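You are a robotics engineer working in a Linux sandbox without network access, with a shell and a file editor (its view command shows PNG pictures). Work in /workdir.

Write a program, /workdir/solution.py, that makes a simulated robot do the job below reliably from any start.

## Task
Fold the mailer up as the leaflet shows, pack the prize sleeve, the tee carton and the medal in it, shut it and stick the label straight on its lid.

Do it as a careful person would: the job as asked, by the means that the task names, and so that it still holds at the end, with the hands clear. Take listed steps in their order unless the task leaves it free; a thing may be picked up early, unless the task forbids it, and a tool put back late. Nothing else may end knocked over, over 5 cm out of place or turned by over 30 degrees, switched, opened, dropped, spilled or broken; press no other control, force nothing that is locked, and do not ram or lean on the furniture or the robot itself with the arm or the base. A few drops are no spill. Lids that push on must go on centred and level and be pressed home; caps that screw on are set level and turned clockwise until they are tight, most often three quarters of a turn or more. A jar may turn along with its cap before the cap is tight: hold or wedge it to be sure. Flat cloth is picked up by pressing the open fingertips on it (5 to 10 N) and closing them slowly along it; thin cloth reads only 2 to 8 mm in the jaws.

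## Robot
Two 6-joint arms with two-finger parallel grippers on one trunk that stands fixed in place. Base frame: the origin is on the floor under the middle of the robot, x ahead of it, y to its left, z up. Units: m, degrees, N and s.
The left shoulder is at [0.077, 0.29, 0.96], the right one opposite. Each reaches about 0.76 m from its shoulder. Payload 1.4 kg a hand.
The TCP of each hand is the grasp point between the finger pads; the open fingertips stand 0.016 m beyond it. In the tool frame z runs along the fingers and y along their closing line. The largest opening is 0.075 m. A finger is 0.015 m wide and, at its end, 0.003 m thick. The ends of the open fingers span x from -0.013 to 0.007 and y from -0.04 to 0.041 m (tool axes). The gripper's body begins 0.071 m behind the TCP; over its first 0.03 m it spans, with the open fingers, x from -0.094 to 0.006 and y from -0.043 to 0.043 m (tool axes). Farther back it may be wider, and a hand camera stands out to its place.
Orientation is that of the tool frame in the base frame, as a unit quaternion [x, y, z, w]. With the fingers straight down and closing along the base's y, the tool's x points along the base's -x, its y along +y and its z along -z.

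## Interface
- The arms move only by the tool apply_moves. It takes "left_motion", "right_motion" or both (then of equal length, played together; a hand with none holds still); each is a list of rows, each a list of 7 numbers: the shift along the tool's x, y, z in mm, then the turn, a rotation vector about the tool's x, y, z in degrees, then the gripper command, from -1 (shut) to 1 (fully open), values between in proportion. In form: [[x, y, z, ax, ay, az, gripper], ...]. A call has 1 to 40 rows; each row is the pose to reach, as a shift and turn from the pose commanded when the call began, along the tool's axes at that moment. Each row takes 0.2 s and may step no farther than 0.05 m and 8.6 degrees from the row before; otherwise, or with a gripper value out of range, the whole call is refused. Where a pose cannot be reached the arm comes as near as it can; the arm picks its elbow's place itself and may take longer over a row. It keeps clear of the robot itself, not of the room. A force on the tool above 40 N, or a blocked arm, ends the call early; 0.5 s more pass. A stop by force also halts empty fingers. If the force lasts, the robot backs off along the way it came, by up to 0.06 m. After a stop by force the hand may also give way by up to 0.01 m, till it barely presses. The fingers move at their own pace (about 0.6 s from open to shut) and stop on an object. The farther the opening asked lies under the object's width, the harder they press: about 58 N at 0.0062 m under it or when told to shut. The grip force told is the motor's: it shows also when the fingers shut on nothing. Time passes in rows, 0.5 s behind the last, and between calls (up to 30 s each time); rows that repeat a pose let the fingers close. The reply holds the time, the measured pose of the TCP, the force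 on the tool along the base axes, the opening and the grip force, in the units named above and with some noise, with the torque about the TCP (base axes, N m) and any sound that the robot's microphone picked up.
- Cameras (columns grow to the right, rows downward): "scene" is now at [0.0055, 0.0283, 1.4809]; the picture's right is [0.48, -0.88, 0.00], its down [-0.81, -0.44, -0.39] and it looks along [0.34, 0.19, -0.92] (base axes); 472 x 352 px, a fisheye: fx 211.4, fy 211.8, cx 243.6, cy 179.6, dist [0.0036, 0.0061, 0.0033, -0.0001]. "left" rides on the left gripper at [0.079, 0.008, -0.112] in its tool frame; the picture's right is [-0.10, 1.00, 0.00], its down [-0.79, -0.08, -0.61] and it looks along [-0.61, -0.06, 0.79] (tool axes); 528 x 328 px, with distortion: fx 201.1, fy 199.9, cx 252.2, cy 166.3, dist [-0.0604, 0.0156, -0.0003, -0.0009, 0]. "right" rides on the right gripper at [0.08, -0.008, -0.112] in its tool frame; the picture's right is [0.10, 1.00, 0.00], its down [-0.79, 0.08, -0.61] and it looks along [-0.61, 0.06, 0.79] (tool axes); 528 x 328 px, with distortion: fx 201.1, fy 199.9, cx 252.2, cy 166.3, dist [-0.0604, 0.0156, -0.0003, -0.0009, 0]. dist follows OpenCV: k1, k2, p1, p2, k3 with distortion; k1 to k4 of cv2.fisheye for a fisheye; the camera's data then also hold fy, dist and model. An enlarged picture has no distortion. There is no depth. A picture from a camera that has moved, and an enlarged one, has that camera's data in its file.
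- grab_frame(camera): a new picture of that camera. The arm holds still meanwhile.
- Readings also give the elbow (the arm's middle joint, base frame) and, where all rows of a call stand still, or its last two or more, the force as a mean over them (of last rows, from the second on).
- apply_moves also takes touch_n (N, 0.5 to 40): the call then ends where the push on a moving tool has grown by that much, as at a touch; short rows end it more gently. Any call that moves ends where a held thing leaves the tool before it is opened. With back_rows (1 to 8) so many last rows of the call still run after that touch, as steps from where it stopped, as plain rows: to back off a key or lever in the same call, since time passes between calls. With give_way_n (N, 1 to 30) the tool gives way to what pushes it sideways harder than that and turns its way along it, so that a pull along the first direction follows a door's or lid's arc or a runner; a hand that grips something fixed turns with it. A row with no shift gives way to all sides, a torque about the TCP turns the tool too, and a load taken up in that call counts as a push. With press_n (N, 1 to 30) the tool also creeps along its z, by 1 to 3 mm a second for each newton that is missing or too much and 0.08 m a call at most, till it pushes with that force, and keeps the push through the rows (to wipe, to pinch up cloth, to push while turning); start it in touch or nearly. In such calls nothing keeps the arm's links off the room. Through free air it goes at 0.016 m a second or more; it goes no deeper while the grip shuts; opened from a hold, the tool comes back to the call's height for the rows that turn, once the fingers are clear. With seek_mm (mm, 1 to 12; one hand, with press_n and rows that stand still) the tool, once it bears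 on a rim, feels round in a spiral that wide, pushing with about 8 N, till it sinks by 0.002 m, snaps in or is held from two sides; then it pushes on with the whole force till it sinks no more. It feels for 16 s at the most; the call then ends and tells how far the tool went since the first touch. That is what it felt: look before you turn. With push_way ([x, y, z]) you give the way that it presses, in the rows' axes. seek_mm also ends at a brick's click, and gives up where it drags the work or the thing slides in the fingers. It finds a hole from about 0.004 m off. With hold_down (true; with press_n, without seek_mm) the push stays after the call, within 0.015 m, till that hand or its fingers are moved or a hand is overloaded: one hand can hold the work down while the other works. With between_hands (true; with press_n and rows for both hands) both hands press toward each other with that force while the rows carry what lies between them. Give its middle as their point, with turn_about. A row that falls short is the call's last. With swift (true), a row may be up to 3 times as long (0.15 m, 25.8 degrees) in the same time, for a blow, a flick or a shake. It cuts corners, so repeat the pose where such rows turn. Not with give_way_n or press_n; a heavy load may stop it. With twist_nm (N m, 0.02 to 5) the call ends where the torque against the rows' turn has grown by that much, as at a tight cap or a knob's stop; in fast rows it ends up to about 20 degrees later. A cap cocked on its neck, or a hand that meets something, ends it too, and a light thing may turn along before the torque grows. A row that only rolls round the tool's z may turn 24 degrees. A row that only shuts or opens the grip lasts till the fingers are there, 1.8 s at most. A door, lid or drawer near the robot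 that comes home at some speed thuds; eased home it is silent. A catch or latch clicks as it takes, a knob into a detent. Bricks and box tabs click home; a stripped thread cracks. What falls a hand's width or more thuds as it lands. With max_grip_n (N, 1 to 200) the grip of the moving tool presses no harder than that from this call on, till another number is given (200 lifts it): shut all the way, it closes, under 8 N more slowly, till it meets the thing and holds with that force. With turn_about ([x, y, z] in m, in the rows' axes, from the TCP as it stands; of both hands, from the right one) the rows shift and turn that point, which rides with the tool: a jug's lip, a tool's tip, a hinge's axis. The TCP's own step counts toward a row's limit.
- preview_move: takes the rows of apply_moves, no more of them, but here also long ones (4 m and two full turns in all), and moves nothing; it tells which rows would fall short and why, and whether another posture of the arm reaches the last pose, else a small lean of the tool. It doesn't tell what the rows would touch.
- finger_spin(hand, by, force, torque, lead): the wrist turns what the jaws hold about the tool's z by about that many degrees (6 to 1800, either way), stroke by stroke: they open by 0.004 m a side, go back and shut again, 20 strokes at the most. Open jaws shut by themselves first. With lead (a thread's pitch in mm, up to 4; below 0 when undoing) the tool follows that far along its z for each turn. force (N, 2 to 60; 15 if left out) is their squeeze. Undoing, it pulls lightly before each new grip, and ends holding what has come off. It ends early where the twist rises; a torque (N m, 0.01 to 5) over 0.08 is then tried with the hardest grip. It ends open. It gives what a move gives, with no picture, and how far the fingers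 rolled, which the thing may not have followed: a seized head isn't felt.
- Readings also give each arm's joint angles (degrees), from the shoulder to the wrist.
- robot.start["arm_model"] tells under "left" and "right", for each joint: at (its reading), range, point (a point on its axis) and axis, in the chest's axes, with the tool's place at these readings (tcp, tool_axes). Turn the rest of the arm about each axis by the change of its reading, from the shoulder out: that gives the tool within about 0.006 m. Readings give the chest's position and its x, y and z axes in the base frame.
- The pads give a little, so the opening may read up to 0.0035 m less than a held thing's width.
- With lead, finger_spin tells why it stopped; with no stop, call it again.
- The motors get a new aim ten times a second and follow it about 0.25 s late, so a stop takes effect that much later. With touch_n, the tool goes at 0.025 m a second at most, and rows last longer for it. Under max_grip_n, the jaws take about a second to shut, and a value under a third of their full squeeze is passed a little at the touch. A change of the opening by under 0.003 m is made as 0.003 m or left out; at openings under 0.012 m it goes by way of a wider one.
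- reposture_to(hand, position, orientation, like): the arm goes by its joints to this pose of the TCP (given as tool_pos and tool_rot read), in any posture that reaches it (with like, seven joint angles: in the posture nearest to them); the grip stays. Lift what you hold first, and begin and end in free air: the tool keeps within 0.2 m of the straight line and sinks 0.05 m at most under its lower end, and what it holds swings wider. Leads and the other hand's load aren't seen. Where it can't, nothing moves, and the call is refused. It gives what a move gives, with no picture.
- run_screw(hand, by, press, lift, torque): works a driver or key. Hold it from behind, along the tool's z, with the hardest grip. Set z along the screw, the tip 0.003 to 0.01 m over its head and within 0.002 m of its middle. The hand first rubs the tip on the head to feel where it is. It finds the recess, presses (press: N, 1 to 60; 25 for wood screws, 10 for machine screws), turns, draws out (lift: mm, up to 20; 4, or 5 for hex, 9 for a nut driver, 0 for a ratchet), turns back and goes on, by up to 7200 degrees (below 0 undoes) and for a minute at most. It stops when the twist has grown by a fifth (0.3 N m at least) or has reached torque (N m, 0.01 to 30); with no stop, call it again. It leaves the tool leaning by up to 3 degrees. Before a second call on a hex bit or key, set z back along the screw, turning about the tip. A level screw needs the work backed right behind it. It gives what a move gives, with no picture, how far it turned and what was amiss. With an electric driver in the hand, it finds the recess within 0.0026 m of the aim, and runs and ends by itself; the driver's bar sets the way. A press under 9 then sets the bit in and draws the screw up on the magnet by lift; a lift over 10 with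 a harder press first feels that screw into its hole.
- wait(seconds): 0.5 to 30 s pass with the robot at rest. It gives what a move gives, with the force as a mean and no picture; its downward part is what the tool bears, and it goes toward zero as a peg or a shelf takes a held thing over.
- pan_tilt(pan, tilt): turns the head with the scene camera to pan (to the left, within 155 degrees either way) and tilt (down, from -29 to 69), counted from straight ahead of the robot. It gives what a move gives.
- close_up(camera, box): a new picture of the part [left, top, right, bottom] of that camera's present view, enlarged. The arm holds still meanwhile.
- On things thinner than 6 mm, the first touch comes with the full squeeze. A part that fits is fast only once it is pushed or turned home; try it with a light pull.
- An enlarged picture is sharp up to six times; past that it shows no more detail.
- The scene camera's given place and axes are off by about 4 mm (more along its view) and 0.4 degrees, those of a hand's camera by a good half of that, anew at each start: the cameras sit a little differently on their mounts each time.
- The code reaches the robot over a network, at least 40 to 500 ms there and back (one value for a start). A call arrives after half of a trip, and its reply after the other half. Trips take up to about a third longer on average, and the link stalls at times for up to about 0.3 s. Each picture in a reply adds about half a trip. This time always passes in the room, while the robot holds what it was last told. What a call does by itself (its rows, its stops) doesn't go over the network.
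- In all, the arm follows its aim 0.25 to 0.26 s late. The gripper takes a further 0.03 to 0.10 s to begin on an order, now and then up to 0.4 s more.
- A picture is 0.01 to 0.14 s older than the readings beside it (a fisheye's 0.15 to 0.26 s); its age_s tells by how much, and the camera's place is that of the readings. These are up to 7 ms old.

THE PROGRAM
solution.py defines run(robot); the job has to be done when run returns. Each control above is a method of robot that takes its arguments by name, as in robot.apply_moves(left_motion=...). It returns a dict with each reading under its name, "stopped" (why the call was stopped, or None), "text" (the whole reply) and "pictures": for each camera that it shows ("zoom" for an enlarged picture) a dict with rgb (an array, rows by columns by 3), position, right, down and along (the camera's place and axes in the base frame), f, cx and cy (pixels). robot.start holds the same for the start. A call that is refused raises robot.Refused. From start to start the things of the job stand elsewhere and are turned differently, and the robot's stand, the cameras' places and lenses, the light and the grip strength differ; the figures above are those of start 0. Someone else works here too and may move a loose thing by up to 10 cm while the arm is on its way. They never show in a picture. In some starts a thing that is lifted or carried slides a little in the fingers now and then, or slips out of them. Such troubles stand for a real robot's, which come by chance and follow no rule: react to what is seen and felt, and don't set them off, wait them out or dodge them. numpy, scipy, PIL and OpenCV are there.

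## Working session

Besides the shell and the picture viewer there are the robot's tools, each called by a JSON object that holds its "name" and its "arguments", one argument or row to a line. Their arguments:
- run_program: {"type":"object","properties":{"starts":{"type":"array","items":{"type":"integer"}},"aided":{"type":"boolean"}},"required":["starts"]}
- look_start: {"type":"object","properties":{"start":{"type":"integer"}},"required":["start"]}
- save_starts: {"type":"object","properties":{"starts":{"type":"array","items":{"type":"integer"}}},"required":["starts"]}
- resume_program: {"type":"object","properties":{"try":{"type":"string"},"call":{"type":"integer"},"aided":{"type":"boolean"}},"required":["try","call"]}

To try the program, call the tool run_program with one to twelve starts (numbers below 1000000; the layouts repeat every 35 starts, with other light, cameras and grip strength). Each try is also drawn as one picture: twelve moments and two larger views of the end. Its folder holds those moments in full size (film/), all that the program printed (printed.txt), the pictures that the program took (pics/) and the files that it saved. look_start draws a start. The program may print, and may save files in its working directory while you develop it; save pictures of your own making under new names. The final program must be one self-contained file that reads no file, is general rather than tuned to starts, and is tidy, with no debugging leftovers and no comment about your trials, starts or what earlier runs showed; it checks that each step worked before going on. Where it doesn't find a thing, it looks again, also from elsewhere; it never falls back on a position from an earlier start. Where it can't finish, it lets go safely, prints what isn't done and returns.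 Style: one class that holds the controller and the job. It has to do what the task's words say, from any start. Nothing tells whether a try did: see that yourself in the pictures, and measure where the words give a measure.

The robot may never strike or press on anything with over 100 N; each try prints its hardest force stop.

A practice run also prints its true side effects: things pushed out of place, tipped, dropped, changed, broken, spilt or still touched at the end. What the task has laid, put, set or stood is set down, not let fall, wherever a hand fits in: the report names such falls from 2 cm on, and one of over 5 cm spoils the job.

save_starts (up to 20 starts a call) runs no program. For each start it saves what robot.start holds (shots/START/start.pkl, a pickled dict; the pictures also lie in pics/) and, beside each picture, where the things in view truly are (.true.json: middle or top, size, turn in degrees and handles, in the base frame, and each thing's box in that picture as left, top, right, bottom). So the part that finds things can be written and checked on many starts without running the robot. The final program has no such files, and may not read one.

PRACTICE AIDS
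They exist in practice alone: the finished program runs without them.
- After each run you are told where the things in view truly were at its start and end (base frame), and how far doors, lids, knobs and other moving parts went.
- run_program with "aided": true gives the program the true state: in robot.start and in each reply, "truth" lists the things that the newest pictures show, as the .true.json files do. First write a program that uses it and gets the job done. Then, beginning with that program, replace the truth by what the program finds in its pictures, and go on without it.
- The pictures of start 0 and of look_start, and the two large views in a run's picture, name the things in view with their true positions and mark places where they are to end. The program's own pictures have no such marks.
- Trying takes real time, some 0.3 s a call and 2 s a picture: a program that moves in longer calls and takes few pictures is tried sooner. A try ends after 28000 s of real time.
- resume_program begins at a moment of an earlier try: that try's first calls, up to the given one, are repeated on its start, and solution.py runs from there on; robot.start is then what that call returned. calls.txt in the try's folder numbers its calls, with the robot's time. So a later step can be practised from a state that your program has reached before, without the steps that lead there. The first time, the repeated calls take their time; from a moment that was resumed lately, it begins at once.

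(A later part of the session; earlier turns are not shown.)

```bash
cd /workdir && wc -l src/*.py && cat src/a_base.py src/b_vision.py
```

```text
  269 src/a_base.py
  171 src/b_vision.py
  194 src/c_poses.py
  204 src/d_control.py
   55 src/e_calib.py
   83 src/f_look.py
   79 src/g_plan.py
  168 src/h_hands.py
  284 src/i_steps.py
   14 src/x1.py
   40 src/z_dev.py
 1561 total
"""Fold up the mailer, pack the three prizes, shut the lid and stick the label on it.

Lengths are in mm and angles in degrees; world axes are the base's, with z counted from the table top.
A place is (x, y, yaw) on the table. Hand poses are given in the frame of a place as the right hand needs
them, and are mirrored in x for the left hand.
"""
import re
from collections import namedtuple
from functools import partial
from itertools import product

import cv2
import numpy as np
from scipy.ndimage import binary_fill_holes, distance_transform_edt, map_coordinates
from scipy.spatial import cKDTree
from scipy.spatial.transform import Rotation

HANDS = ('left', 'right')
SIDE = {'left': -1, 'right': 1}
OTHER = {'left': 'right', 'right': 'left'}
X, Y, Z = np.eye(3)
TABLE = 740 * Z
MIDDLE = 480 * X  # of the arms' working range


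# ---------------------------------------------------------------- geometry

def sin(angle):
    return np.sin(np.radians(angle))


def cos(angle):
    return np.cos(np.radians(angle))


def atan(y, x):
    return np.degrees(np.arctan2(y, x))


def norm(vectors):
    return np.linalg.norm(vectors, axis=-1)


def wrap(angle, period=360):
    return (angle + period / 2) % period - period / 2


def turn(axis, angle):
    """Rotation matrix about a unit axis; an array of angles gives a stack of them."""
    skew = np.array([[0, -axis[2], axis[1]], [axis[2], 0, -axis[0]], [-axis[1], axis[0], 0]])
    angle = np.asarray(angle)[..., None, None]
    return np.eye(3) + sin(angle) * skew + (1 - cos(angle)) * (skew @ skew)


def matrix_of(vector):
    return Rotation.from_rotvec(np.radians(vector)).as_matrix()


def vector_of(matrix):
    return np.degrees(Rotation.from_matrix(matrix).as_rotvec())


def to_world(place, points):
    place = np.asarray(place, float)
    return (turn(Z, place[..., 2]) @ np.asarray(points)[..., None])[..., 0] + place * (1, 1, 0)


def to_local(place, points):
    return (np.asarray(points) - (place[0], place[1], 0)) @ turn(Z, place[2])


def through(keys, step):
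    """Values that lead from the first key through the others, no more than a step apart."""
    keys = np.array(keys, float)
    return [value for a, b in zip(keys, keys[1:]) for value in np.linspace(a, b, int(np.max(abs(b - a)) / step) + 2)[1:]]


# ---------------------------------------------------------------- the arms

JOINT_RANGE = np.array([[-148, -88, 20, -88, 2, -118], [173, 118, 162, 88, 178, 118]])
STIFFNESS = np.radians([80, 80, 80, 10, 10, 10]) * 1000  # N mm a degree
LINK_WEIGHTS = 9.81 * np.array([1.2, 0.9, 0.45, 0.4, 0.7])
CAMERA_MOUNT = np.array([80, 0, -112])
ARM_ERRORS = 15  # the entries of the error model that concern the fingers; the rest concern the camera
ERROR_MEAN = np.r_[[0] * 6, 0.08, 0.12, 0.6, 1.1, [0] * 11]
ERROR_SPREAD = np.r_[[2] * 6, 0.06, 0.08, 0.6, 0.8, 7, 7, 4, 0.4, 0.8, [3] * 3, [0.3] * 3]


def forward(hand, q):
    """TCP, tool axes, and a point on and the direction of each joint's axis."""
    s = SIDE[hand]
    pivots = np.array([(60, 220), (80, 220), (80, 484), (325, 544), (399, 544), (399, 544), (565.3, 500)])
    pivots = np.insert(pivots, 1, -300 * s, axis=1)
    axes, tool = np.array([Z * s, Y, Y, Y, -Z * s, X * s]), turn(Y, 90)
    for i, angle in enumerate(q - np.array([0, 0, 90, 0, 90, 0])):
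        rot = turn(axes[i], angle)
        pivots[i:], axes[i:], tool = (pivots[i:] - pivots[i]) @ rot.T + pivots[i], axes[i:] @ rot.T, rot @ tool
    return pivots[6], tool, pivots[:6], axes


def wrist_of(tcp, tool):
    return tcp - 44 * tool[..., 0] - 166.3 * tool[..., 2]


def inverse(hand, tcp, tool):
    """Joint angles for a tool pose, or a stack of them; a pose too far off gives an elbow out of range."""
    s, upper, fore = SIDE[hand], 264, np.hypot(245, 60)
    wrist = wrist_of(tcp, tool) - (60, -300 * s, 220)
    azimuth = atan(wrist[..., 1], wrist[..., 0])
    local = turn(Z, -azimuth) @ tool
    yaw = np.degrees(np.arcsin(np.clip(local[..., 1, 2], -1, 1)))
    pitch = atan(-local[..., 2, 2], local[..., 0, 2])
    out, up = norm(wrist[..., :2]) - 20 - 74 * cos(pitch), wrist[..., 2] + 74 * sin(pitch)
    stretch = (out ** 2 + up ** 2 - upper ** 2 - fore ** 2) / (2 * upper * fore)
    bend = np.degrees(np.arccos(np.clip(stretch, -1, 1))) - 100 * np.maximum(stretch - 1, 0)
    shoulder = atan(out, up) - atan(fore * sin(bend), upper + fore * cos(bend))
    elbow = bend + atan(60, 245)
    rest = turn(Z, -yaw) @ turn(Y, -pitch) @ local
    return np.stack([s * azimuth, shoulder, elbow, wrap(pitch - shoulder - elbow + 90), 90 - s * yaw,
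                     s * atan(rest[..., 2, 1], rest[..., 1, 1])], -1)


def reach_margin(hand, tcp, tool):
    """Degrees left to the nearest joint limit, or the like for the room between hand and trunk."""
    q, wrist = inverse(hand, tcp, tool), wrist_of(tcp, tool)
    margin = np.minimum(q - JOINT_RANGE[0], JOINT_RANGE[1] - q).min(-1)
    for point in (wrist, wrist + 90 * tool[..., 2]):
        margin = np.minimum(margin, 0.4 * (norm(np.maximum(abs(point) - (0, 80, 80), 0)) - 210))
    return margin


def error_basis(hand, q):
    """True less read tool pose (shift, turn) for a unit of each joint offset, sag, base and camera error."""
    tcp, tool, pivots, axes = forward(hand, q)

    def twist(axis, point):
        return np.r_[np.radians(np.cross(axis, tcp - point)), axis]

    centres = np.vstack([(pivots[1:4] + pivots[2:5]) / 2, pivots[4] + np.outer([10, 70], tool[:, 2])])
    joints = [twist(axis, pivot) for axis, pivot in zip(axes, pivots)]
    sag = [joints[i] * (LINK_WEIGHTS[i - 1:] @ np.cross(Z, centres[i - 1:] - pivots[i]) @ axes[i]) / 1000
           for i in range(1, 5)]
    base = [*np.eye(6)[:3], twist(X, pivots[1]), twist(Y, pivots[1])]
    camera = [np.r_[axis, 0, 0, 0] for axis in tool.T] + [twist(axis, tcp + tool @ CAMERA_MOUNT) for axis in tool.T]
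    return np.array(joints + sag + base + camera).T


def hand_spheres(width):
    """Centres (tool axes) and radii of balls that make up a hand."""
    fingers = [(x, s * (width / 2 + r / 2), 16 - back, r) for s in (-1, 1)
               for back, r in ((5, 7), (20, 9), (40, 13), (64, 18)) for x in (7 - r / 2, r / 2 - 13 - 0.7 * back)]
    body = [(x, y, -90, 26) for x in (-74, -44, -14) for y in (-22, 22)] + [(-44, 0, z, 40) for z in (-130, -166, -200)]
    balls = np.array(fingers + body + [(18, 0, -126, 15), (44, 0, -126, 15), (84, 0, -118, 30)])
    return balls[:, :3], balls[:, 3]


# ---------------------------------------------------------------- the things

CARD = 2.7
EAR = [(80, 52), (88, 54.5), (124, 55.5), (124, 88), (99.5, 102.5), (80, 104)]
FLAP = [(66.5, 200.6), (66.5, 228), (64.5, 238), (59.5, 245), (52, 250), (43, 251.5)]
FRONT = [(0, -96), (7, -98.5), (10.5, -106), (80, -106), (80, -104), (80, -52), (80, -49)]
BACK = [(80, 49), (80, 52), (80, 104), (80, 106.3), (72, 106.3)]
LID = [(72, 106.3), (72, 108), (72, 194), (72, 200.6), (66.5, 200.6)]


def both_halves(half):
    return half + [(-x, y) for x, y in half[::-1] if x]


# name: parent, a point on the crease, outline in the flat blank; those from 'outer' on are there twice
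PANELS = {
    'floor': (None, None, both_halves([(83.3, -49), (83.3, 49)])),
    'front': ('floor', -49 * Y, both_halves(FRONT)),
    'back': ('floor', 49 * Y, both_halves(BACK)),
    'lid': ('back', 106.3 * Y, both_halves(LID)),
    'flap': ('lid', 200.6 * Y, both_halves(FLAP)),
    'outer': ('floor', 83.3 * X, [(83.3, -50.3), (140.3, -50.3), (140.3, 50.3), (83.3, 50.3)]),
    'top': ('outer', 140.3 * X, [(140.3, -46.3), (147.2, -46.3), (147.2, 46.3), (140.3, 46.3)]),
    'inner': ('top', 147.2 * X, [(147.2, -46.3), (201, -43.3), (201, 43.3), (147.2, 46.3)]),
    'front ear': ('front', 80 * X, [(x, -y) for x, y in EAR[::-1]]),
    'back ear': ('back', 80 * X, EAR),
    'wing': ('lid', 72 * X, [(72, 108), (90, 115), (103, 126), (119, 148), (119, 177), (72, 194)]),
}
MIDDLE_PANELS = list(PANELS)[:5]
SIZES = {'sleeve': (43, 88, 43), 'tee carton': (40, 76, 18), 'medal': (50, 50, 18), 'block': (84, 104, 64),
         'open box': (245, 125, 205), 'shut box': (170, 102, 60)}
PRIZES = ('sleeve', 'tee carton', 'medal')
LABEL = np.array(both_halves([(28.0, -36), (28, 36)]))
BLOCK_BEHIND_LABEL = 15 * Y  # the block's size includes the label's free end


def crease(panel, hand):
    """Name of a panel's fold angle on that hand's side."""
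    return panel if panel in MIDDLE_PANELS else f'{hand} {panel}'


def panel_frame(panel, folds):
    """Rotation and shift that take a panel from the flat blank to where these fold angles put it."""
    parent, hinge, _ = PANELS[panel]
    if parent is None:
        return np.eye(3), CARD / 2 * Z
    rot, shift = panel_frame(parent, folds)
    own = turn(np.array([hinge[1], -hinge[0], 0]) / norm(hinge), folds.get(panel, 0))
    return rot @ own, shift + rot @ (hinge - own @ hinge)


def chain(panel):
    """The panels that lead from the floor to this one."""
    return chain(PANELS[panel][0]) + [panel] if PANELS[panel][0] else []


def folded(panel, angles):
    """A panel's frame for the last fold angles of its chain; those before them lie flat."""
    return panel_frame(panel, dict(zip(chain(panel)[::-1], np.atleast_1d(angles)[::-1])))


def panel_faces(panel):
    """The two printed faces of a flat panel and the faces of its cut edges, all wound anticlockwise."""
    outline = np.insert(np.array(PANELS[panel][2], float), 2, 0, axis=1)
    hinges = [hinge for name, (parent, hinge, _) in PANELS.items() if parent and panel in (name, parent)]
    up = CARD / 2 * Z
    faces = [(outline + up, 1), (outline[::-1] - up, 1)]
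    for a, b in zip(outline, np.roll(outline, -1, 0)):
        if not any(np.allclose(abs(np.array([a, b]) @ hinge), hinge @ hinge) for hinge in hinges):
            faces.append((np.array([a - up, b - up, b + up, a + up]), 0))
    return faces


FACES = {panel: panel_faces(panel) for panel in PANELS}


def mailer_solids(place, folds):
    """Each panel's faces (corners, whether printed) in the world."""
    solids = []
    for hand in HANDS:
        own = {panel: folds.get(crease(panel, hand), 0) for panel in PANELS}
        axes = turn(Z, place[2]) * (SIDE[hand], 1, 1)
        for panel in PANELS:
            if hand == 'right' or panel not in MIDDLE_PANELS:
                rot, shift = panel_frame(panel, own)
                rot, shift = (axes @ rot).T, axes @ shift + (place[0], place[1], 0)
                solids.append([(face[::SIDE[hand]] @ rot + shift, printed) for face, printed in FACES[panel]])
    return solids


def cuboid_solids(place, size, base=0):
    low = to_world(place, [(x * size[0] / 2, y * size[1] / 2, base) for x, y in both_halves([(1, -1), (1, 1)])])
    high = low + size[2] * Z
    return [[(high, 1)] + [(np.array([low[i - 1], low[i], high[i], high[i - 1]]), 1) for i in range(4)]]


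def thing_solids(name, place, base=0):
    if name == 'label':
        return [[(to_world(place, np.insert(LABEL, 2, base or SIZES['block'][2], axis=1)), 1)]]
    return cuboid_solids(place, SIZES[name], base)


def outline_points(solids, pitch=12):
    """Points along the rim of each solid's first face, and along a rim half that size."""
    rims = [np.array(through([*solid[0][0], solid[0][0][0]], pitch)) for solid in solids]
    return np.vstack(rims + [(rim[::2] + rim.mean(0)) / 2 for rim in rims])


def cuboid_distance(place, size, points):
    beyond = abs(to_local(place, points)) - (size[0] / 2, size[1] / 2, size[2])
    return norm(np.maximum(beyond, 0)) + np.minimum(beyond.max(-1), 0)


# ---------------------------------------------------------------- seeing

View = namedtuple('View', 'rgb seen eye corner pitch focal')  # a picture laid out on the table top


def project(camera, points):
    offset = (np.asarray(points) + TABLE) / 1000 - camera['position']
    x, y, z = (offset @ camera[axis] for axis in ('right', 'down', 'along'))
    k = camera.get('dist', np.zeros(5))
    if camera.get('model') == 'fisheye':
        radius = np.hypot(x, y) + 1e-9
        angle = np.arctan2(radius, z)
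        scale = angle * np.polyval([*k[::-1], 1], angle ** 2) / radius
        x, y = x * scale, y * scale
    else:
        x, y = x / np.maximum(z, 1e-3), y / np.maximum(z, 1e-3)
        r2 = np.minimum(x * x + y * y, 4)
        scale = 1 + k[0] * r2 + k[1] * r2 ** 2 + np.clip(2 * (k[2] * y + k[3] * x), -0.1, 0.1)
        x, y = x * scale + k[3] * r2, y * scale + k[2] * r2
    return np.stack([camera['cx'] + camera['f'] * x, camera['cy'] + camera.get('fy', camera['f']) * y], -1)


def top_view(camera, centre, radius, pitch, spheres):
    """Resample a picture on the table top; what the robot's spheres hide counts as not seen."""
    count, eye = int(radius / pitch / 16 + 1) * 32, camera['position'] * 1000 - TABLE
    corner = np.asarray(centre[:2]) - count * pitch / 2
    steps = (np.arange(count) + 0.5) * pitch
    grid = np.stack([*np.meshgrid(corner[0] + steps, corner[1] + steps), np.zeros((count, count))], -1)
    pixels = np.clip(project(camera, grid), -10, 5000).astype(np.float32)
    rgb = cv2.remap(camera['rgb'].astype(np.float32), pixels[..., 0], pixels[..., 1], cv2.INTER_LINEAR)
    inside = ((pixels > 1) & (pixels < np.array(camera['rgb'].shape[1::-1]) - 2)).all(-1)
    rays, (centres, radii) = grid[2::4, 2::4] - eye, spheres
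    tangent = norm(centres - eye) ** 2 - radii ** 2
    hidden = (rays / norm(rays)[..., None] @ (centres - eye)[tangent > 0].T > np.sqrt(tangent[tangent > 0])).any(-1)
    return View(rgb, np.float32(inside & ~hidden.repeat(4, 0).repeat(4, 1)), eye, corner, pitch, camera['f'])


def shadow(eye, points):
    """Where the rays from the eye through the points meet the table."""
    points = np.asarray(points, float)
    return eye[:2] + (points[..., :2] - eye[:2]) * eye[2] / np.maximum(eye[2] - points[..., 2:], 10)


def shrink(image, factor):
    return cv2.resize(image, None, fx=1 / factor, fy=1 / factor, interpolation=cv2.INTER_AREA)


def disc(view, radius):
    return cv2.getStructuringElement(cv2.MORPH_ELLIPSE, (round(radius / view.pitch) * 2 + 1,) * 2)


def colour_map(view, thing):
    """How much each pixel looks like the thing, from 0 to 1."""
    red, green, blue = np.moveaxis(cv2.GaussianBlur(view.rgb, (0, 0), 0.6), -1, 0) + 4

    def above(a, b, ratio, softness):
        return np.clip(np.log(a / b / ratio) / softness + 0.5, 0, 1)

    brown = (view.seen > 0) & (red > 1.15 * green) & (green > blue)
    table = [np.median(channel[brown]) if brown.any() else 100 for channel in (red, green, blue)]
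    red, green, blue = red / table[0], green / table[1], blue / table[2]
    if thing == 'mailer':
        return above(green, red, 1.38, 0.45) * above(green, blue, 0.7, 0.1)
    if thing == 'table':
        return above(red, blue, 0.8, 0.1) * above(blue, red, 0.7, 0.1) * above(green, blue, 0.8, 0.1)
    if thing == 'sleeve':
        colour = above(blue, green, 1.6, 0.4) * above(red, green, 0.85, 0.1)
    elif thing == 'tee carton':
        colour = above(red, green, 1.3, 0.25) * above(red, blue, 1.3, 0.2)
    elif thing == 'medal':
        gold = above(green, blue, 1.45, 0.3) * above(green, red, 0.8, 0.1) * above(red, green, 0.85, 0.1)
        case = above(blue, red, 1.65, 0.4) * above(blue, green, 1.25, 0.1) * above(green, red, 1.1, 0.1)
        colour = np.maximum(gold, case * cv2.dilate(gold, disc(view, 25)))
    else:
        bright = min(2.05 if thing == 'label' else 1.6, 220 / table[2])
        colour = above(blue, 1, bright, 0.3) * above(red, 1, 1.15, 0.1) * above(green, red, 0.95, 0.1)
    return cv2.morphologyEx(colour, cv2.MORPH_CLOSE, disc(view, 6))


def render(view, solids, coarse):
    """The share of each pixel, at a coarser pitch, that the solids' printed faces cover."""
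    fine = 4
    canvas = np.zeros((len(view.seen) // coarse * fine,) * 2, np.uint8)
    for solid in sorted(solids, key=lambda faces: -norm(faces[0][0].mean(0) - view.eye)):
        for face, printed in solid:
            corners = (shadow(view.eye, face) - view.corner) * fine / coarse / view.pitch - 0.5
            if cv2.contourArea(corners.astype(np.float32), oriented=True) > 0:
                cv2.fillPoly(canvas, [np.round(corners * 16).astype(np.int32)], 255 * printed, shift=4)
    return shrink(canvas, fine) / np.float32(255)


def likely_folds(view, colour, place, folds, doubts):
    """The fold angles, those in doubt within their ranges, with which the mailer covers its colour best."""
    def best(trials, coarse):
        vote = shrink((2 * colour - 1) * view.seen, coarse)
        return max(trials, key=lambda trial: np.sum(vote * render(view, mailer_solids(place, trial), coarse)))

    def angles(name, step):
        return [{name: angle} for angle in np.linspace(*doubts[name], int(np.ptp(doubts[name]) / step) + 2)]

    if len(doubts) > 1:
        grid = product(*(angles(name, 24) for name in doubts))
        folds = best([folds] + [dict(folds, **{name: part[name] for name, part in zip(doubts, parts)}) for parts in grid], 4)
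    for name in doubts:
        folds = best([dict(folds, **angle) for angle in angles(name, 4)], 2)
    return folds


def search(view, colour, solids_at, near, yaws, coarse):
    """The place, among these yaws and all shifts in view, at which a shape covers its colour best."""
    vote = shrink((colour - 0.25) * view.seen, coarse)
    half, found = len(vote) // 2, []
    for yaw in yaws:
        score = cv2.matchTemplate(np.pad(vote, half), render(view, solids_at((*near[:2], yaw)), coarse), cv2.TM_CCORR)
        _, best, _, shift = cv2.minMaxLoc(score)
        found.append((best, *(near[:2] + (np.array(shift) - half) * coarse * view.pitch), yaw))
    return np.array(max(found)[1:])


def sample(view, image, points):
    pixels = np.float32((points[..., :2] - view.corner) / view.pitch - 0.5)
    return map_coordinates(image, [pixels[..., 1], pixels[..., 0]], order=1)


def fit(view, colour, solids_for, guess, spread, reaches=(12, 7, 4, 2.5), start=None):
    """Refine a shape's parameters by the colour's edges, looked for ever nearer to the shape's own.

    Gives the parameters, their covariance, and the share of the shape's edges in view that were found.
    """
    def corners(parameters):
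        return shadow(view.eye, np.vstack([face for solid in solids_for(parameters) for face, printed in solid if printed]))

    guess, prior = np.array(guess, float), np.diag(np.r_[spread, 0.7] ** -2)  # the last is the edges' common inset
    values = guess.copy() if start is None else np.array(start, float)
    ends = np.cumsum([0] + [len(face) for solid in solids_for(values) for face, printed in solid if printed])
    following = np.concatenate([np.roll(np.arange(a, b), -1) for a, b in zip(ends, ends[1:])])
    for reach in reaches:
        now, shape = corners(values), render(view, solids_for(values), 1)
        sides = now[following] - now
        counts = np.minimum(norm(sides) // 4, 80).astype(int)
        edge = np.repeat(np.arange(len(now)), counts)
        along = np.concatenate([(np.arange(n) + 1) / (n + 1) for n in counts])[:, None]
        points, normals = now[edge] + sides[edge] * along, sides[edge, ::-1] * (1, -1) / norm(sides[edge])[:, None]
        shown = (sample(view, shape, points - normals * view.pitch) - sample(view, shape, points + normals * view.pitch) > 0.7) \
            & (sample(view, view.seen, points - 4 * normals) * sample(view, view.seen, points + 4 * normals) > 0.99)
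        if shown.sum() < 12:
            return guess, np.linalg.inv(prior)[:-1, :-1], 0.0
        edge, along, points, normals = edge[shown], along[shown], points[shown], normals[shown]
        blur = 0.4 + 0.4 * (norm(points - view.eye[:2]) ** 2 / view.eye[2] + view.eye[2]) / view.focal
        offsets = (reach + 3 * blur[:, None]) * np.linspace(-1, 1, 61)

        def profile(shift):
            return sample(view, colour * view.seen, points[:, None] + (offsets + shift)[..., None] * normals[:, None])

        inside = profile(-0.5 - blur[:, None])
        drop = inside - profile(0.5 + blur[:, None])
        strength = drop * (inside > 0.65) * (1 - 0.6 * np.linspace(-1, 1, 61) ** 2)
        best = np.arange(len(points)), strength.argmax(1)
        peak = np.maximum(drop - 0.6 * drop[best][:, None], 0) * (abs(offsets - offsets[best][:, None]) < 1 + 2 * blur[:, None])
        found, measured = strength[best] > 0.25, (peak * offsets).sum(1) / (peak.sum(1) + 1e-9)
        moves = np.array([corners(values + step) - now for step in 0.01 * np.eye(len(values))]) * 100
        slopes = np.vstack([((moves[:, edge] * (1 - along) + moves[:, following[edge]] * along) * normals).sum(-1), blur])
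        change = np.zeros(len(slopes))
        for _ in range(6):
            weights = found / (1 + ((measured - change @ slopes) / (blur + reach / 5)) ** 2) / (1.5 * blur) ** 2
            covariance = np.linalg.inv(slopes * weights @ slopes.T + prior)
            change = covariance @ (slopes * weights @ measured - prior @ np.r_[values - guess, 0])
        values += change[:-1]
    return values, covariance[:-1, :-1], np.mean(found & (abs(measured - change @ slopes) < 1 + blur))
```

```bash
cd /workdir && cat src/c_poses.py src/d_control.py src/e_calib.py
```

```text
# ---------------------------------------------------------------- hand poses

TIP = (0, 0, 16)
# The tool's point `tip` lies `at` a spot and pushes there with `force`.
Pose = namedtuple('Pose', 'at rot width tip force', defaults=(TIP, (0, 0, 0)))
# Fingers astride a panel: where they end and which way they point in the flat blank, and the face of the tool's y.
Grip = namedtuple('Grip', 'panel point heading side')
# A panel's rim is pinched up off the table at one grip, with these forces, and then taken by another at these angles.
Rim = namedtuple('Rim', 'pinch press squeeze grip angles')


def down(newtons):
    return -newtons * Z


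def finger(side, width, x=0):
    """The end of one finger, in tool axes."""
    return x, side * width / 2, 16


def facing(camera, ahead=0, across=0):
    """Fingers down with the camera toward an azimuth, then their tips swung across the box and ahead."""
    return turn(X, ahead) @ turn(Y, across) @ turn(Z, camera) @ turn(X, 180)


def shifted(pose, by=(0, 0, 0), back=0, **changes):
    """The pose moved by an offset and drawn back along its fingers, without its push."""
    return pose._replace(**{'at': np.add(pose.at, by) - back * pose.rot[:, 2], 'force': down(0), **changes})


def placed(hand, pose, place):
    """TCP, tool axes, opening, pushing point (tool axes) and force in the world; place may be a stack."""
    place, flip = np.asarray(place, float), np.array([1, SIDE[hand], 1])
    axes = turn(Z, place[..., 2]) * (SIDE[hand], 1, 1)
    tool, tip = axes @ pose.rot * flip, pose.tip * flip
    return place * (1, 1, 0) + axes @ pose.at - tool @ tip, tool, pose.width, tip, axes @ pose.force


def along(pose_at, keys, step):
    """Poses of a family whose parameters go through the keys."""
    return [pose_at(*values) for values in [keys[0], *through(keys, step)]]


def astride(grip, angles, push=0):
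    rot, shift = folded(grip.panel, angles)
    ahead, across = turn(Z, grip.heading) @ X, grip.side * Z
    return Pose(rot @ (*grip.point, 0) + shift, rot @ np.transpose([np.cross(across, ahead), across, ahead]), 0, TIP, down(push))


def bending(grip, keys, push=0):
    """Poses that hold a panel while its fold angles go through the keys."""
    return [astride(grip, angles, push) for angles in through(keys, 6.5)]


def outward(rim):
    hinge = PANELS[rim.grip.panel][1]
    return hinge / norm(hinge)


def pinching(rim, tilt=0, width=75, push=0):
    """The inner finger on the panel and the outer one beyond its rim, the hand tilted about the inner one."""
    at = (*rim.pinch.point, 0) - 75 * outward(rim)
    return Pose(at, astride(rim.pinch, 88 + tilt).rot, width, finger(rim.pinch.side, width), down(push))


def scooping(rim):
    """Poses that slip one finger along the table under a lifted rim."""
    point = np.array([*rim.grip.point, 0])
    depth = ((*rim.pinch.point, 0) - point) @ outward(rim)
    keys = [(depth + 15, 60, 45, 0), (depth + 8, 12, 35, 0), (depth + 3, 3, 35, 1), (0, 3, 35, 1)]
    return [Pose(point + out * outward(rim) + up * Z, astride(rim.grip, angle).rot, 40, finger(-rim.grip.side, 40), down(push))
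            for out, up, angle, push in keys]


def lifting(rim):
    return [pinching(rim), pinching(rim, 30), *scooping(rim)]


def straddling(lean):
    """One finger inside a side wall and one outside."""
    return turn(Y, lean) @ facing(-90, 28)


def behind_side(outer, top, inner, reach, lean, width, push):
    """One finger behind the inner panel and one behind the outer, as they rise."""
    rot, shift = folded('inner', (outer, top, inner))
    at = PANELS['inner'][1] + (reach, -4, -np.interp(outer + top + inner, (120, 200), (5, 1.5)))
    return Pose(rot @ at + shift, straddling(lean), width, finger(1, width), rot @ Z * push)


def over_side(x, z, lean, inward, push):
    """The outer finger keeps the wall upright while the inner one rolls the panel down into the box."""
    width = (87 - x) / cos(lean)
    return Pose((x, -4, z), straddling(lean), width, finger(1, width), (-inward, 0, -push))


def behind_wing(angle, push=0, width=None):
    """One finger on the wing's outer face, the other behind the upright lid."""
    width = width or 24 + 38 * sin(max(angle, 90))
    lid = 50 - 2.8 * max(cos(angle), 0) * push + np.interp(angle, (60, 120), (3, 0))  # it yields to the push
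    swing = turn(Z, -angle)
    return Pose(swing @ (38, 1.4, 0) + (72, lid, 108), facing(0, 0, 45), width, finger(1, width, -13), swing @ Y * -push)


def on_flap(lid, flap, reach, ahead, width, flap_moment, lid_moment, push):
    """One finger on the flap's outer face, bending both creases by moments in N cm; the other behind the lid."""
    rot, shift = folded('flap', (90.8, lid, flap))
    lever = rot @ (0, reach, -1.4)
    at = rot @ PANELS['flap'][1] + shift + lever + 18 * X
    levers = np.cross(X, [lever, at - (0, 49, 58.7)])[:, 1:] / 10
    force = np.r_[0, np.linalg.solve(levers, (flap_moment, lid_moment))] + down(push)
    return Pose(at, facing(0, ahead, 40), width, finger(1, width, 7), force)


def on_lid(at, ahead, width, push):
    """The hind finger on top of the lid."""
    return Pose(at, facing(0, ahead, 40), width, finger(-1, width, 7), down(push))


def on_prize(name, lean=30):
    return Pose((27 if name == 'sleeve' else 8) * Z, facing(-90, lean), 0)


def packing(name, hand):
    """Poses that take a prize from beside the box, in front of the wing, to its seat."""
    pose, (x, y, z) = on_prize(name), SEATS[name] * np.array([SIDE[hand], 1, 1])
    return [shifted(pose, by) for by in [(215, -25, 35), (150, -25, 76), (x, -25, 76), (x, y, 72), (x, y, z + 4), (x, y, z)]]


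def on_label(tilt, across, y=-23, z=0):
    """The jaws on the label's free end, in the label's frame."""
    return Pose((0, y, SIZES['block'][2] + 1 + z), facing(0, tilt, across), 0)


ROBOT = (0, 0, -90)
PARKED = Pose((450, 225, 220), facing(-90), 75)
SEATS = {'sleeve': (-30, 8, CARD), 'tee carton': (26, 7, CARD), 'medal': (24, 7, CARD + 18)}
LABEL_SEAT = np.array([20, 0, 60])

FRONT_RIM = Rim(Grip('front', (35, -111), 105, -1), 20, 15, Grip('front', (-32, -81), 112, -1), 35)
EAR_RIM = Rim(Grip('back ear', (129, 72), 170, 1), 15, 9, Grip('back ear', (104, 74), 188, 1), 40)
SIDE_RIM = Rim(Grip('inner', (206, -22), 160, 1), 18, 13, Grip('inner', (180, -15), 165, 1), (0, 8, 27))
BACK_EAR = Grip('back ear', (110, 78.5), 218, 1)
FRONT_EAR = Grip('front ear', (109, -82), 80, 1)
FLAP_END = Grip('flap', (25, 228.6), 225, 1)

BACK_WALL_KEYS = [(50, 65), (85, 25), (105, 0), (146, 0)]
SIDE_KEYS = [SIDE_RIM.angles, (30, 15, 25), (60, 12, 20), (80, 10, 15), (38, 6, 16)]
HOLD_FRONT = astride(Grip('front', (44, -85), 120, -1), 88)
HOLD_BACK = Grip('back ear', (108, 81), 226, 1)
HOLD_SIDE = Pose((80, -27, 42), facing(-90, 30), 0)
HOLD_FLAT = [[Pose((x, 0, 0), facing(*way), 0)] for x in (135, 110) for way in [(0, 0, 30), (-45, 20, 25), (-90, 30, 15), (-90, 30, -5)]]
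HOLD_LABEL = Pose((0, 22, 57), facing(0, 0, 40), 0, (7, 0, 16), down(7))

RAISE_SIDE = along(behind_side, [(20, 1, 15, 33, 45, 36, 0), (32, 1, 15, 33, 45, 42, 0), (60, 3, 16, 26, 35, 46, 1.3),
                                 (88, 8, 20, 18, 30, 38, 2.2), (90, 30, 25, 15, 32, 31, 3.5)], 8)
ROLL_SIDE = along(over_side, [(67, 72, 34, 2, 3), (66, 60, 30, 2, 7), (65, 46, 20, 1.5, 8), (58, 30, 8, 1, 6), (53, 10, -1, 1, 3)], 3.5)
PULL_SIDE = [Pose((86, -4, 9), straddling(-1), width, finger(-1, width), down(1)) for width in (28, 22, 16, 10)]
LATCH_SIDE = [Pose((75.5, -4, 9), straddling(-lean), 0, finger(1, (9 + 38 * sin(lean)) / cos(lean)), (1, 0, -8))
              for lean in range(4, 19, 2)]
PUSH_WING = [behind_wing(angle, np.interp(angle, (-20, 10, 100, 130), (0, 2.5, 2.5, 2))) for angle in through([-42, 130], 8)]
SQUEEZE_WING = [behind_wing(132, 1, 36)] + [behind_wing(angle, 0, CARD + 38 * sin(angle)) for angle in through([132, 167], 8)]
LEAVE_WING = [behind_wing(140, 0, 36), behind_wing(120), behind_wing(90), behind_wing(60), shifted(behind_wing(60), (60, 0, 30))]
TUCK_FLAP = along(on_flap, [(0, 50, 33, 15, 56, 0, 0, 0), (14, 62, 33, 8, 52, 6, 11, 0), (17, 88, 32, 0, 48, 11, 15, 0),
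                            (17, 97, 32, 0, 35, 12, 15, 0), (21, 125, 32, 0, 25, 10, 20, 0),
                            (33, 135, 33, 10, 23, 6, 25, 0), (52, 135, 34, 26, 25, 0, 0, 4.5),
                            (72, 128, 36, 42, 32, 0, 0, 5.5)], 4)


def stations():
    """For each part of the work: the mailer's folds, and each hand's key poses with their alternatives."""
    def held(grip, *keys):
        return [astride(grip, angles) for angles in keys]

    walls = {'front': 88, 'back': 85}
    tray = dict(walls, **{f'{hand} {panel}': 90 for hand in HANDS for panel in chain('inner')})
    ears = held(BACK_EAR, (83, -10), (76, 60), (76, 126)) + held(FRONT_EAR, (86, -15), (86, 60), (86, 135))
    side = lifting(SIDE_RIM) + held(SIDE_RIM.grip, *SIDE_KEYS) + RAISE_SIDE[::3] + LATCH_SIDE[::7]
    flap = held(FLAP_END, (88, 0, 0), (88, -7, 85)) + [shifted(astride(FLAP_END, (88, 0, 55)), back=75)]
    return {
        'front': ({}, [('left', [lifting(FRONT_RIM) + held(FRONT_RIM.grip, 35, 70, 110, 150)]), ('right', HOLD_FLAT)]),
        'ear': ({'front': 88}, [('left', [lifting(EAR_RIM) + held(EAR_RIM.grip, 40, 110) + held(BACK_EAR, (0, 65), (35, 65))]),
                                ('right', HOLD_FLAT)]),
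        'back': ({'front': 88, 'back': 40}, [('left', [held(BACK_EAR, *BACK_WALL_KEYS, (83, 0))])]),
        **{f'{hand} ears': (walls, [(hand, [ears]), (OTHER[hand], HOLD_FLAT)]) for hand in HANDS},
        **{f'{hand} side': (walls, [(hand, [side]), (OTHER[hand], [[HOLD_FRONT, astride(HOLD_BACK, (85, 82))]])]) for hand in HANDS},
        'packing': (tray, [(hand, [packing('sleeve', hand) + [HOLD_SIDE] + PUSH_WING[::7]]) for hand in HANDS]
                    + [('right', [flap + TUCK_FLAP[::12] + TUCK_FLAP[-1:]])]),
    }


STATIONS = stations()


class MailerJob:
    """The arms' controller and the job. A step that goes wrong raises RuntimeError and is tried again."""

    FRICTION = np.array([0.15, 0.25, 0.3, 0.22, 0.22, 0.2])  # degrees by which each joint trails its command
    AMPLE = 9.0  # ease beyond this is of no further use
    LEVER = np.array([1, 1, 2.5])  # mm that a unit of a place's x, y and yaw counts for

    def __init__(self, robot):
        self.robot, self.reply, self.clicks = robot, robot.start, 0
        self.errors = {hand: ERROR_MEAN.copy() for hand in HANDS}
        self.sent = {hand: self.read(hand) for hand in HANDS}
        self.joints = {hand: inverse(hand, *self.sent[hand]) for hand in HANDS}
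        self.aim = {hand: (*self.actual(hand), self.width(hand), np.array(TIP), np.zeros(3)) for hand in HANDS}
        self.heading = {hand: np.zeros(6) for hand in HANDS}
        self.scene, self.scene_error = None, np.zeros(6)
        self.box, self.things, self.stations, self.packed = None, {}, {}, []
        self.folds = {crease(panel, hand): 0.0 for panel in list(PANELS)[1:] for hand in HANDS}
        self.edge, self.leaflet = None, None

    # ------------------------------------------------------------ readings

    def call(self, control, **arguments):
        reply = getattr(self.robot, control)(**arguments)
        self.clicks += 'click' in reply['text']
        if 'left_tool_pos' in reply:
            self.reply = reply
        return reply

    def read(self, hand):
        tool = Rotation.from_quat(self.reply[f'{hand}_tool_rot']).as_matrix()
        return np.array(self.reply[f'{hand}_tool_pos']) * 1000 - TABLE, tool

    def width(self, hand):
        return self.reply[f'{hand}_width'] * 1000

    def error(self, hand, q, count=ARM_ERRORS):
        return error_basis(hand, q)[:, :count] @ self.errors[hand][:count]

    def actual(self, hand):
        tcp, tool = self.read(hand)
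        error = self.error(hand, inverse(hand, tcp, tool))
        return tcp + error[:3], matrix_of(error[3:]) @ tool

    def where(self, hand, tip=TIP, place=None):
        """Where a point of the tool is, in the frame that the hand's poses are given in."""
        tcp, tool = self.actual(hand)
        point = tcp + tool @ np.multiply(tip, (1, SIDE[hand], 1))
        return to_local(self.box if place is None else place, point) * (SIDE[hand], 1, 1)

    def spheres(self, hand, q=None, load=()):
        """Balls that make up the hand, its load and its arm."""
        tcp, tool, pivots, _ = forward(hand, inverse(hand, *self.actual(hand)) if q is None else q)
        centres, radii = hand_spheres(self.width(hand))
        arm = through(pivots[1:5], 50)
        return np.vstack([[*centres, *load] @ tool.T + tcp, arm]), np.r_[radii, [0] * len(load), [50] * len(arm)]

    def robot_spheres(self):
        centres, radii = (np.concatenate(part) for part in zip(*map(self.spheres, HANDS)))
        return centres, radii * 1.15 + 4

    # ------------------------------------------------------------ motion

    def joints_for(self, hand, tcp, tool, tip, force):
        """Joint command that truly puts the tool at a pose and has its soft joints push with a force."""
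        error = self.error(hand, inverse(hand, tcp, tool))
        error = self.error(hand, inverse(hand, tcp - error[:3], matrix_of(-error[3:]) @ tool))
        q = inverse(hand, tcp - error[:3], matrix_of(-error[3:]) @ tool)
        tcp, tool, pivots, axes = forward(hand, q)
        q += np.cross(axes, tcp + tool @ tip - pivots) @ force / STIFFNESS
        goal, low, high = forward(hand, q)[0], JOINT_RANGE[0] + 1, JOINT_RANGE[1] - 1
        for _ in range(3 * int(((q < low) | (q > high)).any())):  # at a joint's limit the tool leans, but keeps its place
            q = np.clip(q, low, high)
            tcp, _, pivots, axes = forward(hand, q)
            q[:3] += np.degrees(np.linalg.solve(np.cross(axes, tcp - pivots)[:3].T, goal - tcp))
        return np.clip(q, low, high)

    def rows_for(self, aims, step, swing):
        """Joint commands and openings that take each hand straight through its aims, all hands in step."""
        rows = {hand: [] for hand in aims}
        for goals in zip(*aims.values()):
            legs = {hand: (self.aim[hand], goal) for hand, goal in zip(aims, goals)}
            count = max(max(norm(b[0] - a[0]) / step, norm(vector_of(a[1].T @ b[1])) / swing, norm(b[4] - a[4]) / 6)
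                        for a, b in legs.values())
            for hand, (a, b) in legs.items():
                for share in np.linspace(0, 1, int(count) + 2)[1:]:
                    tcp, _, width, tip, force = (p + (q - p) * share for p, q in zip(a, b))
                    tool = a[1] @ matrix_of(vector_of(a[1].T @ b[1]) * share)
                    rows[hand].append((self.joints_for(hand, tcp, tool, tip, force), width))
                self.aim[hand] = b
        return rows

    def motion(self, hand, rows):
        """Tool poses to send for these rows, with a lead for the joints' friction."""
        poses = []
        for q, width in rows:
            self.heading[hand] = np.clip(self.heading[hand] + (q - self.joints[hand]) * 5, -1, 1)
            self.joints[hand] = q
            poses.append((*forward(hand, q + self.FRICTION * self.heading[hand])[:2], width))
        return poses

    def send(self, rows, hold=0, **options):
        """Play rows in as many calls as they need. A stop drops both hands' commands, so both are sent anew."""
        queue = {hand: self.motion(hand, part + part[-1:] * hold) for hand, part in rows.items()}
        while any(queue.values()):
            origin, motions, taken = dict(self.sent), {hand: [] for hand in queue}, []
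            for index, poses in enumerate(zip(*queue.values())):
                legs = {hand: (*self.sent[hand], tcp - self.sent[hand][0], vector_of(self.sent[hand][1].T @ tool), width)
                        for hand, (tcp, tool, width) in zip(queue, poses)}
                count = 1 + int(max(max(norm(leg[2]) / 49, norm(leg[3]) / 8.5) for leg in legs.values()))
                if len(taken) + count > 40:
                    break
                taken += [index] * count
                for hand, (tcp, tool, shift, swing, width) in legs.items():
                    for share in np.linspace(0, 1, count + 1)[1:]:
                        self.sent[hand] = tcp + shift * share, tool @ matrix_of(swing * share)
                        motions[hand].append(np.r_[(self.sent[hand][0] - origin[hand][0]) @ origin[hand][1],
                                                   vector_of(origin[hand][1].T @ self.sent[hand][1]),
                                                   np.clip(width / 37.5 - 1, -1, 1)].tolist())
            reply = self.call('apply_moves', **{f'{hand}_motion': motions[hand] for hand in queue}, **options)
            done = taken[-1] + 1
            if reply['stopped'] or 'out of reach' in reply['text']:
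                self.sent.update({hand: self.read(hand) for hand in HANDS
                                  if reply['stopped'] or f'{hand} hand out of reach' in reply['text']})
            if reply['stopped']:
                if 'left the tool' not in reply['text']:
                    raise RuntimeError(f'a move was stopped ({reply["stopped"]})')
                row = re.search(r'stopped in row (\d+)', reply['text'])
                done = taken[min(int(row[1]), len(taken)) - 1 if row else -1]
                length = max(map(len, queue.values()))
                for hand in set(HANDS) - set(queue):
                    queue[hand] = self.motion(hand, [(self.joints[hand], self.aim[hand][2])]) * length
            queue = {hand: poses[done:] for hand, poses in queue.items()}

    def move(self, hand, *poses, place=None, step=30, swing=8, **options):
        """Take a hand through poses in straight lines."""
        place = self.box if place is None else place
        self.send(self.rows_for({hand: [placed(hand, pose, place) for pose in poses]}, step, swing), **options)

    def route(self, hand, goal, load):
        """A way through joint space to the goal that keeps hand and load off everything on the table."""
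        start, others = inverse(hand, *self.aim[hand][:2]), self.spheres(OTHER[hand])
        card = cKDTree(outline_points(mailer_solids(self.box, self.folds))) if self.box is not None else None

        def cost(keys):
            path = through([start, *keys, goal], 4)
            tcp, tool = (np.array(part) for part in zip(*(forward(hand, q)[:2] for q in path)))
            centres, radii = (np.concatenate(part) for part in zip(*(self.spheres(hand, q, load) for q in path)))
            gaps = [centres[:, 2], self.room(centres, self.things), (norm(centres[:, None] - others[0]) - others[1]).min(1)]
            gaps += [card.query(centres)[0] - 4] if card else []
            crowding = np.maximum(18 + radii - np.min(gaps, 0), 0) ** 2
            return len(path) + crowding.sum() / 10 + np.maximum(-reach_margin(hand, tcp, tool), 0).sum() * 10

        options = [[]]
        if cost([]) > np.max(abs(goal - start)) / 4 + 8:
            ends, random = [forward(hand, q)[:2] for q in (start, goal)], np.random.default_rng(0)
            for _ in range(40):
                detour = random.uniform((-90, -40, 0), (30, 160, 140)) * (1, -SIDE[hand], 1)
                options.append([inverse(hand, tcp + detour * random.uniform(0.1, 1, 3), tool) for tcp, tool in ends])
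        return through([start, *min(options, key=cost), goal], 12)

    def travel(self, hand, pose, place=None, load=()):
        """Take a hand to a pose through free air; load holds points of what it carries, in tool axes."""
        aim = placed(hand, pose, self.box if place is None else place)
        if norm(aim[0] - self.aim[hand][0]) + norm(vector_of(aim[1].T @ self.aim[hand][1])) + abs(aim[2] - self.aim[hand][2]) < 1:
            return
        path = self.route(hand, inverse(hand, *aim[:2]), load)
        self.send(self.rows_for({hand: [(*forward(hand, q)[:2], *aim[2:]) for q in path]}, 48, 8.3), hold=1)
        if norm(self.read(hand)[0] - self.sent[hand][0]) > 8:  # the robot's idea of the command has parted from ours
            self.sent[hand] = self.read(hand)
            self.move(hand, pose, place=place, hold=1)

    def park(self, *hands):
        for hand in hands:
            self.travel(hand, PARKED, ROBOT)

    def wait(self, seconds):
        self.call('wait', seconds=seconds)

    # ------------------------------------------------------------ pictures

    def camera(self, source, picture):
        """A picture with its camera's place corrected."""
        if source == 'scene':
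            pivot, error = picture['position'] * 1000 - TABLE, self.scene_error
        else:
            pivot, error = self.read(source)[0], self.error(source, inverse(source, *self.read(source)), None)
        rot = matrix_of(error[3:])
        position = pivot + error[:3] + rot @ (picture['position'] * 1000 - TABLE - pivot)
        axes = {axis: rot @ picture[axis] for axis in ('right', 'down', 'along')}
        return dict(picture, position=(position + TABLE) / 1000, **axes)

    def view(self, source, points, margin, pitch=1.0):
        """A new top view around these points, from the scene camera (enlarged) or a hand's camera."""
        picture = self.scene if source == 'scene' else self.call('grab_frame', camera=source)['pictures'][source]
        camera = self.camera(source, picture)
        flat = shadow(camera['position'] * 1000 - TABLE, points)
        flat = np.clip(flat, np.min(points, 0)[:2] - 150, np.max(points, 0)[:2] + 150)
        low, high = flat.min(0) - margin, flat.max(0) + margin
        if source == 'scene':
            pixels = project(camera, [(x, y, 0) for x in np.linspace(low[0], high[0], 3) for y in (low[1], high[1])])
            box = np.clip([pixels.min(0), pixels.max(0) + 1], 0, picture['rgb'].shape[1::-1]).astype(int)
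            camera = self.camera(source, self.call('close_up', camera=source, box=box.ravel().tolist())['pictures']['zoom'])
        return top_view(camera, (low + high) / 2, np.max(high - low) / 2, pitch, self.robot_spheres())

    # ------------------------------------------------------------ calibration

    def camera_error(self, view, pivot, spread):
        """Shift and turn of a camera that lay its view on the flat blank, their covariance, and how well they do."""
        blank = mailer_solids(self.box, {})

        def seen(error):
            rot = matrix_of(error[3:])
            return [[((face - pivot - error[:3]) @ rot + pivot, printed) for face, printed in solid] for solid in blank]

        return fit(view, colour_map(view, 'mailer'), seen, np.zeros(6), spread, (30, 20, 12, 7, 4, 2.5, 1.5))

    def calibration_poses(self, hand, count):
        """Poses well above the things from which the hand sees the blank and that tell most about the arm."""
        random, (centres, radii) = np.random.default_rng(0), hand_spheres(75)
        blank = to_world(self.box, [(x * s, y, 0) for s in (-1, 1) for x, y in ((200, 0), (110, -95), (115, 160), (55, 245))])
        middle = to_local(ROBOT, blank.mean(0)) * (SIDE[hand], 1, 1)
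        options = []
        for _ in range(2500):
            rot = facing(*random.uniform((-170, -35, -25), (20, 45, 45)))
            pose = Pose(middle + random.uniform((-80, -160, 90), (200, 60, 150)), rot, 75)
            tcp, tool = placed(hand, pose, ROBOT)[:2]
            balls = centres @ tool.T + tcp
            x, y, z = ((blank - tcp) @ tool - CAMERA_MOUNT).T
            ahead, upward = 0.79 * z - 0.61 * x, 0.79 * x + 0.61 * z
            in_view = (abs(y) < 1.25 * ahead) & (abs(upward) < 0.8 * ahead) & (upward + 0.8 * abs(y) > 0.15 * ahead)
            if in_view.sum() >= 5 and reach_margin(hand, tcp, tool) > 7 and (balls[:, 2] - radii).min() > 88 \
                    and (self.room(balls, {}) - radii).min() > 30:
                options.append((pose, error_basis(hand, inverse(hand, tcp, tool))))
        chosen, covariance, noise = [], np.diag(ERROR_SPREAD ** 2), np.diag([1, 1, 1, 0.06, 0.06, 0.06])
        for _ in range(min(count, len(options))):
            pose, basis = options.pop(np.argmax([np.linalg.det(b @ covariance @ b.T + noise) for _, b in options]))
            covariance -= covariance @ basis.T @ np.linalg.solve(basis @ covariance @ basis.T + noise, basis @ covariance)
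            chosen.append(pose)
        return sorted(chosen, key=lambda pose: atan(pose.rot[0, 0], -pose.rot[1, 0]))

    def calibrate(self, hand):
        """Learn the arm's errors from its camera's views of the flat blank."""
        information = np.diag(ERROR_SPREAD ** -2)
        evidence, used, before = information @ ERROR_MEAN, 0, self.box
        for pose in self.calibration_poses(hand, 9):
            self.travel(hand, pose, ROBOT)
            view = self.view(hand, outline_points(mailer_solids(self.box, {})), 40)
            basis = error_basis(hand, inverse(hand, *self.read(hand)))
            expected = basis @ self.errors[hand]
            error, covariance, matched = self.camera_error(view, self.read(hand)[0] + expected[:3], [20] * 3 + [6] * 3)
            if matched > 0.6:
                weight = basis.T @ np.linalg.inv(covariance + np.diag([0.4] * 3 + [0.12] * 3) ** 2)
                information, evidence = information + weight @ basis, evidence + weight @ (expected + error)
                self.errors[hand], used = np.linalg.solve(information, evidence), used + 1
        self.park(hand)
        self.watch()
        if used < 5 or norm((self.box - before) * (1, 1, 3)) > 3:
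            raise RuntimeError('the blank was not seen well, or was moved meanwhile')
```

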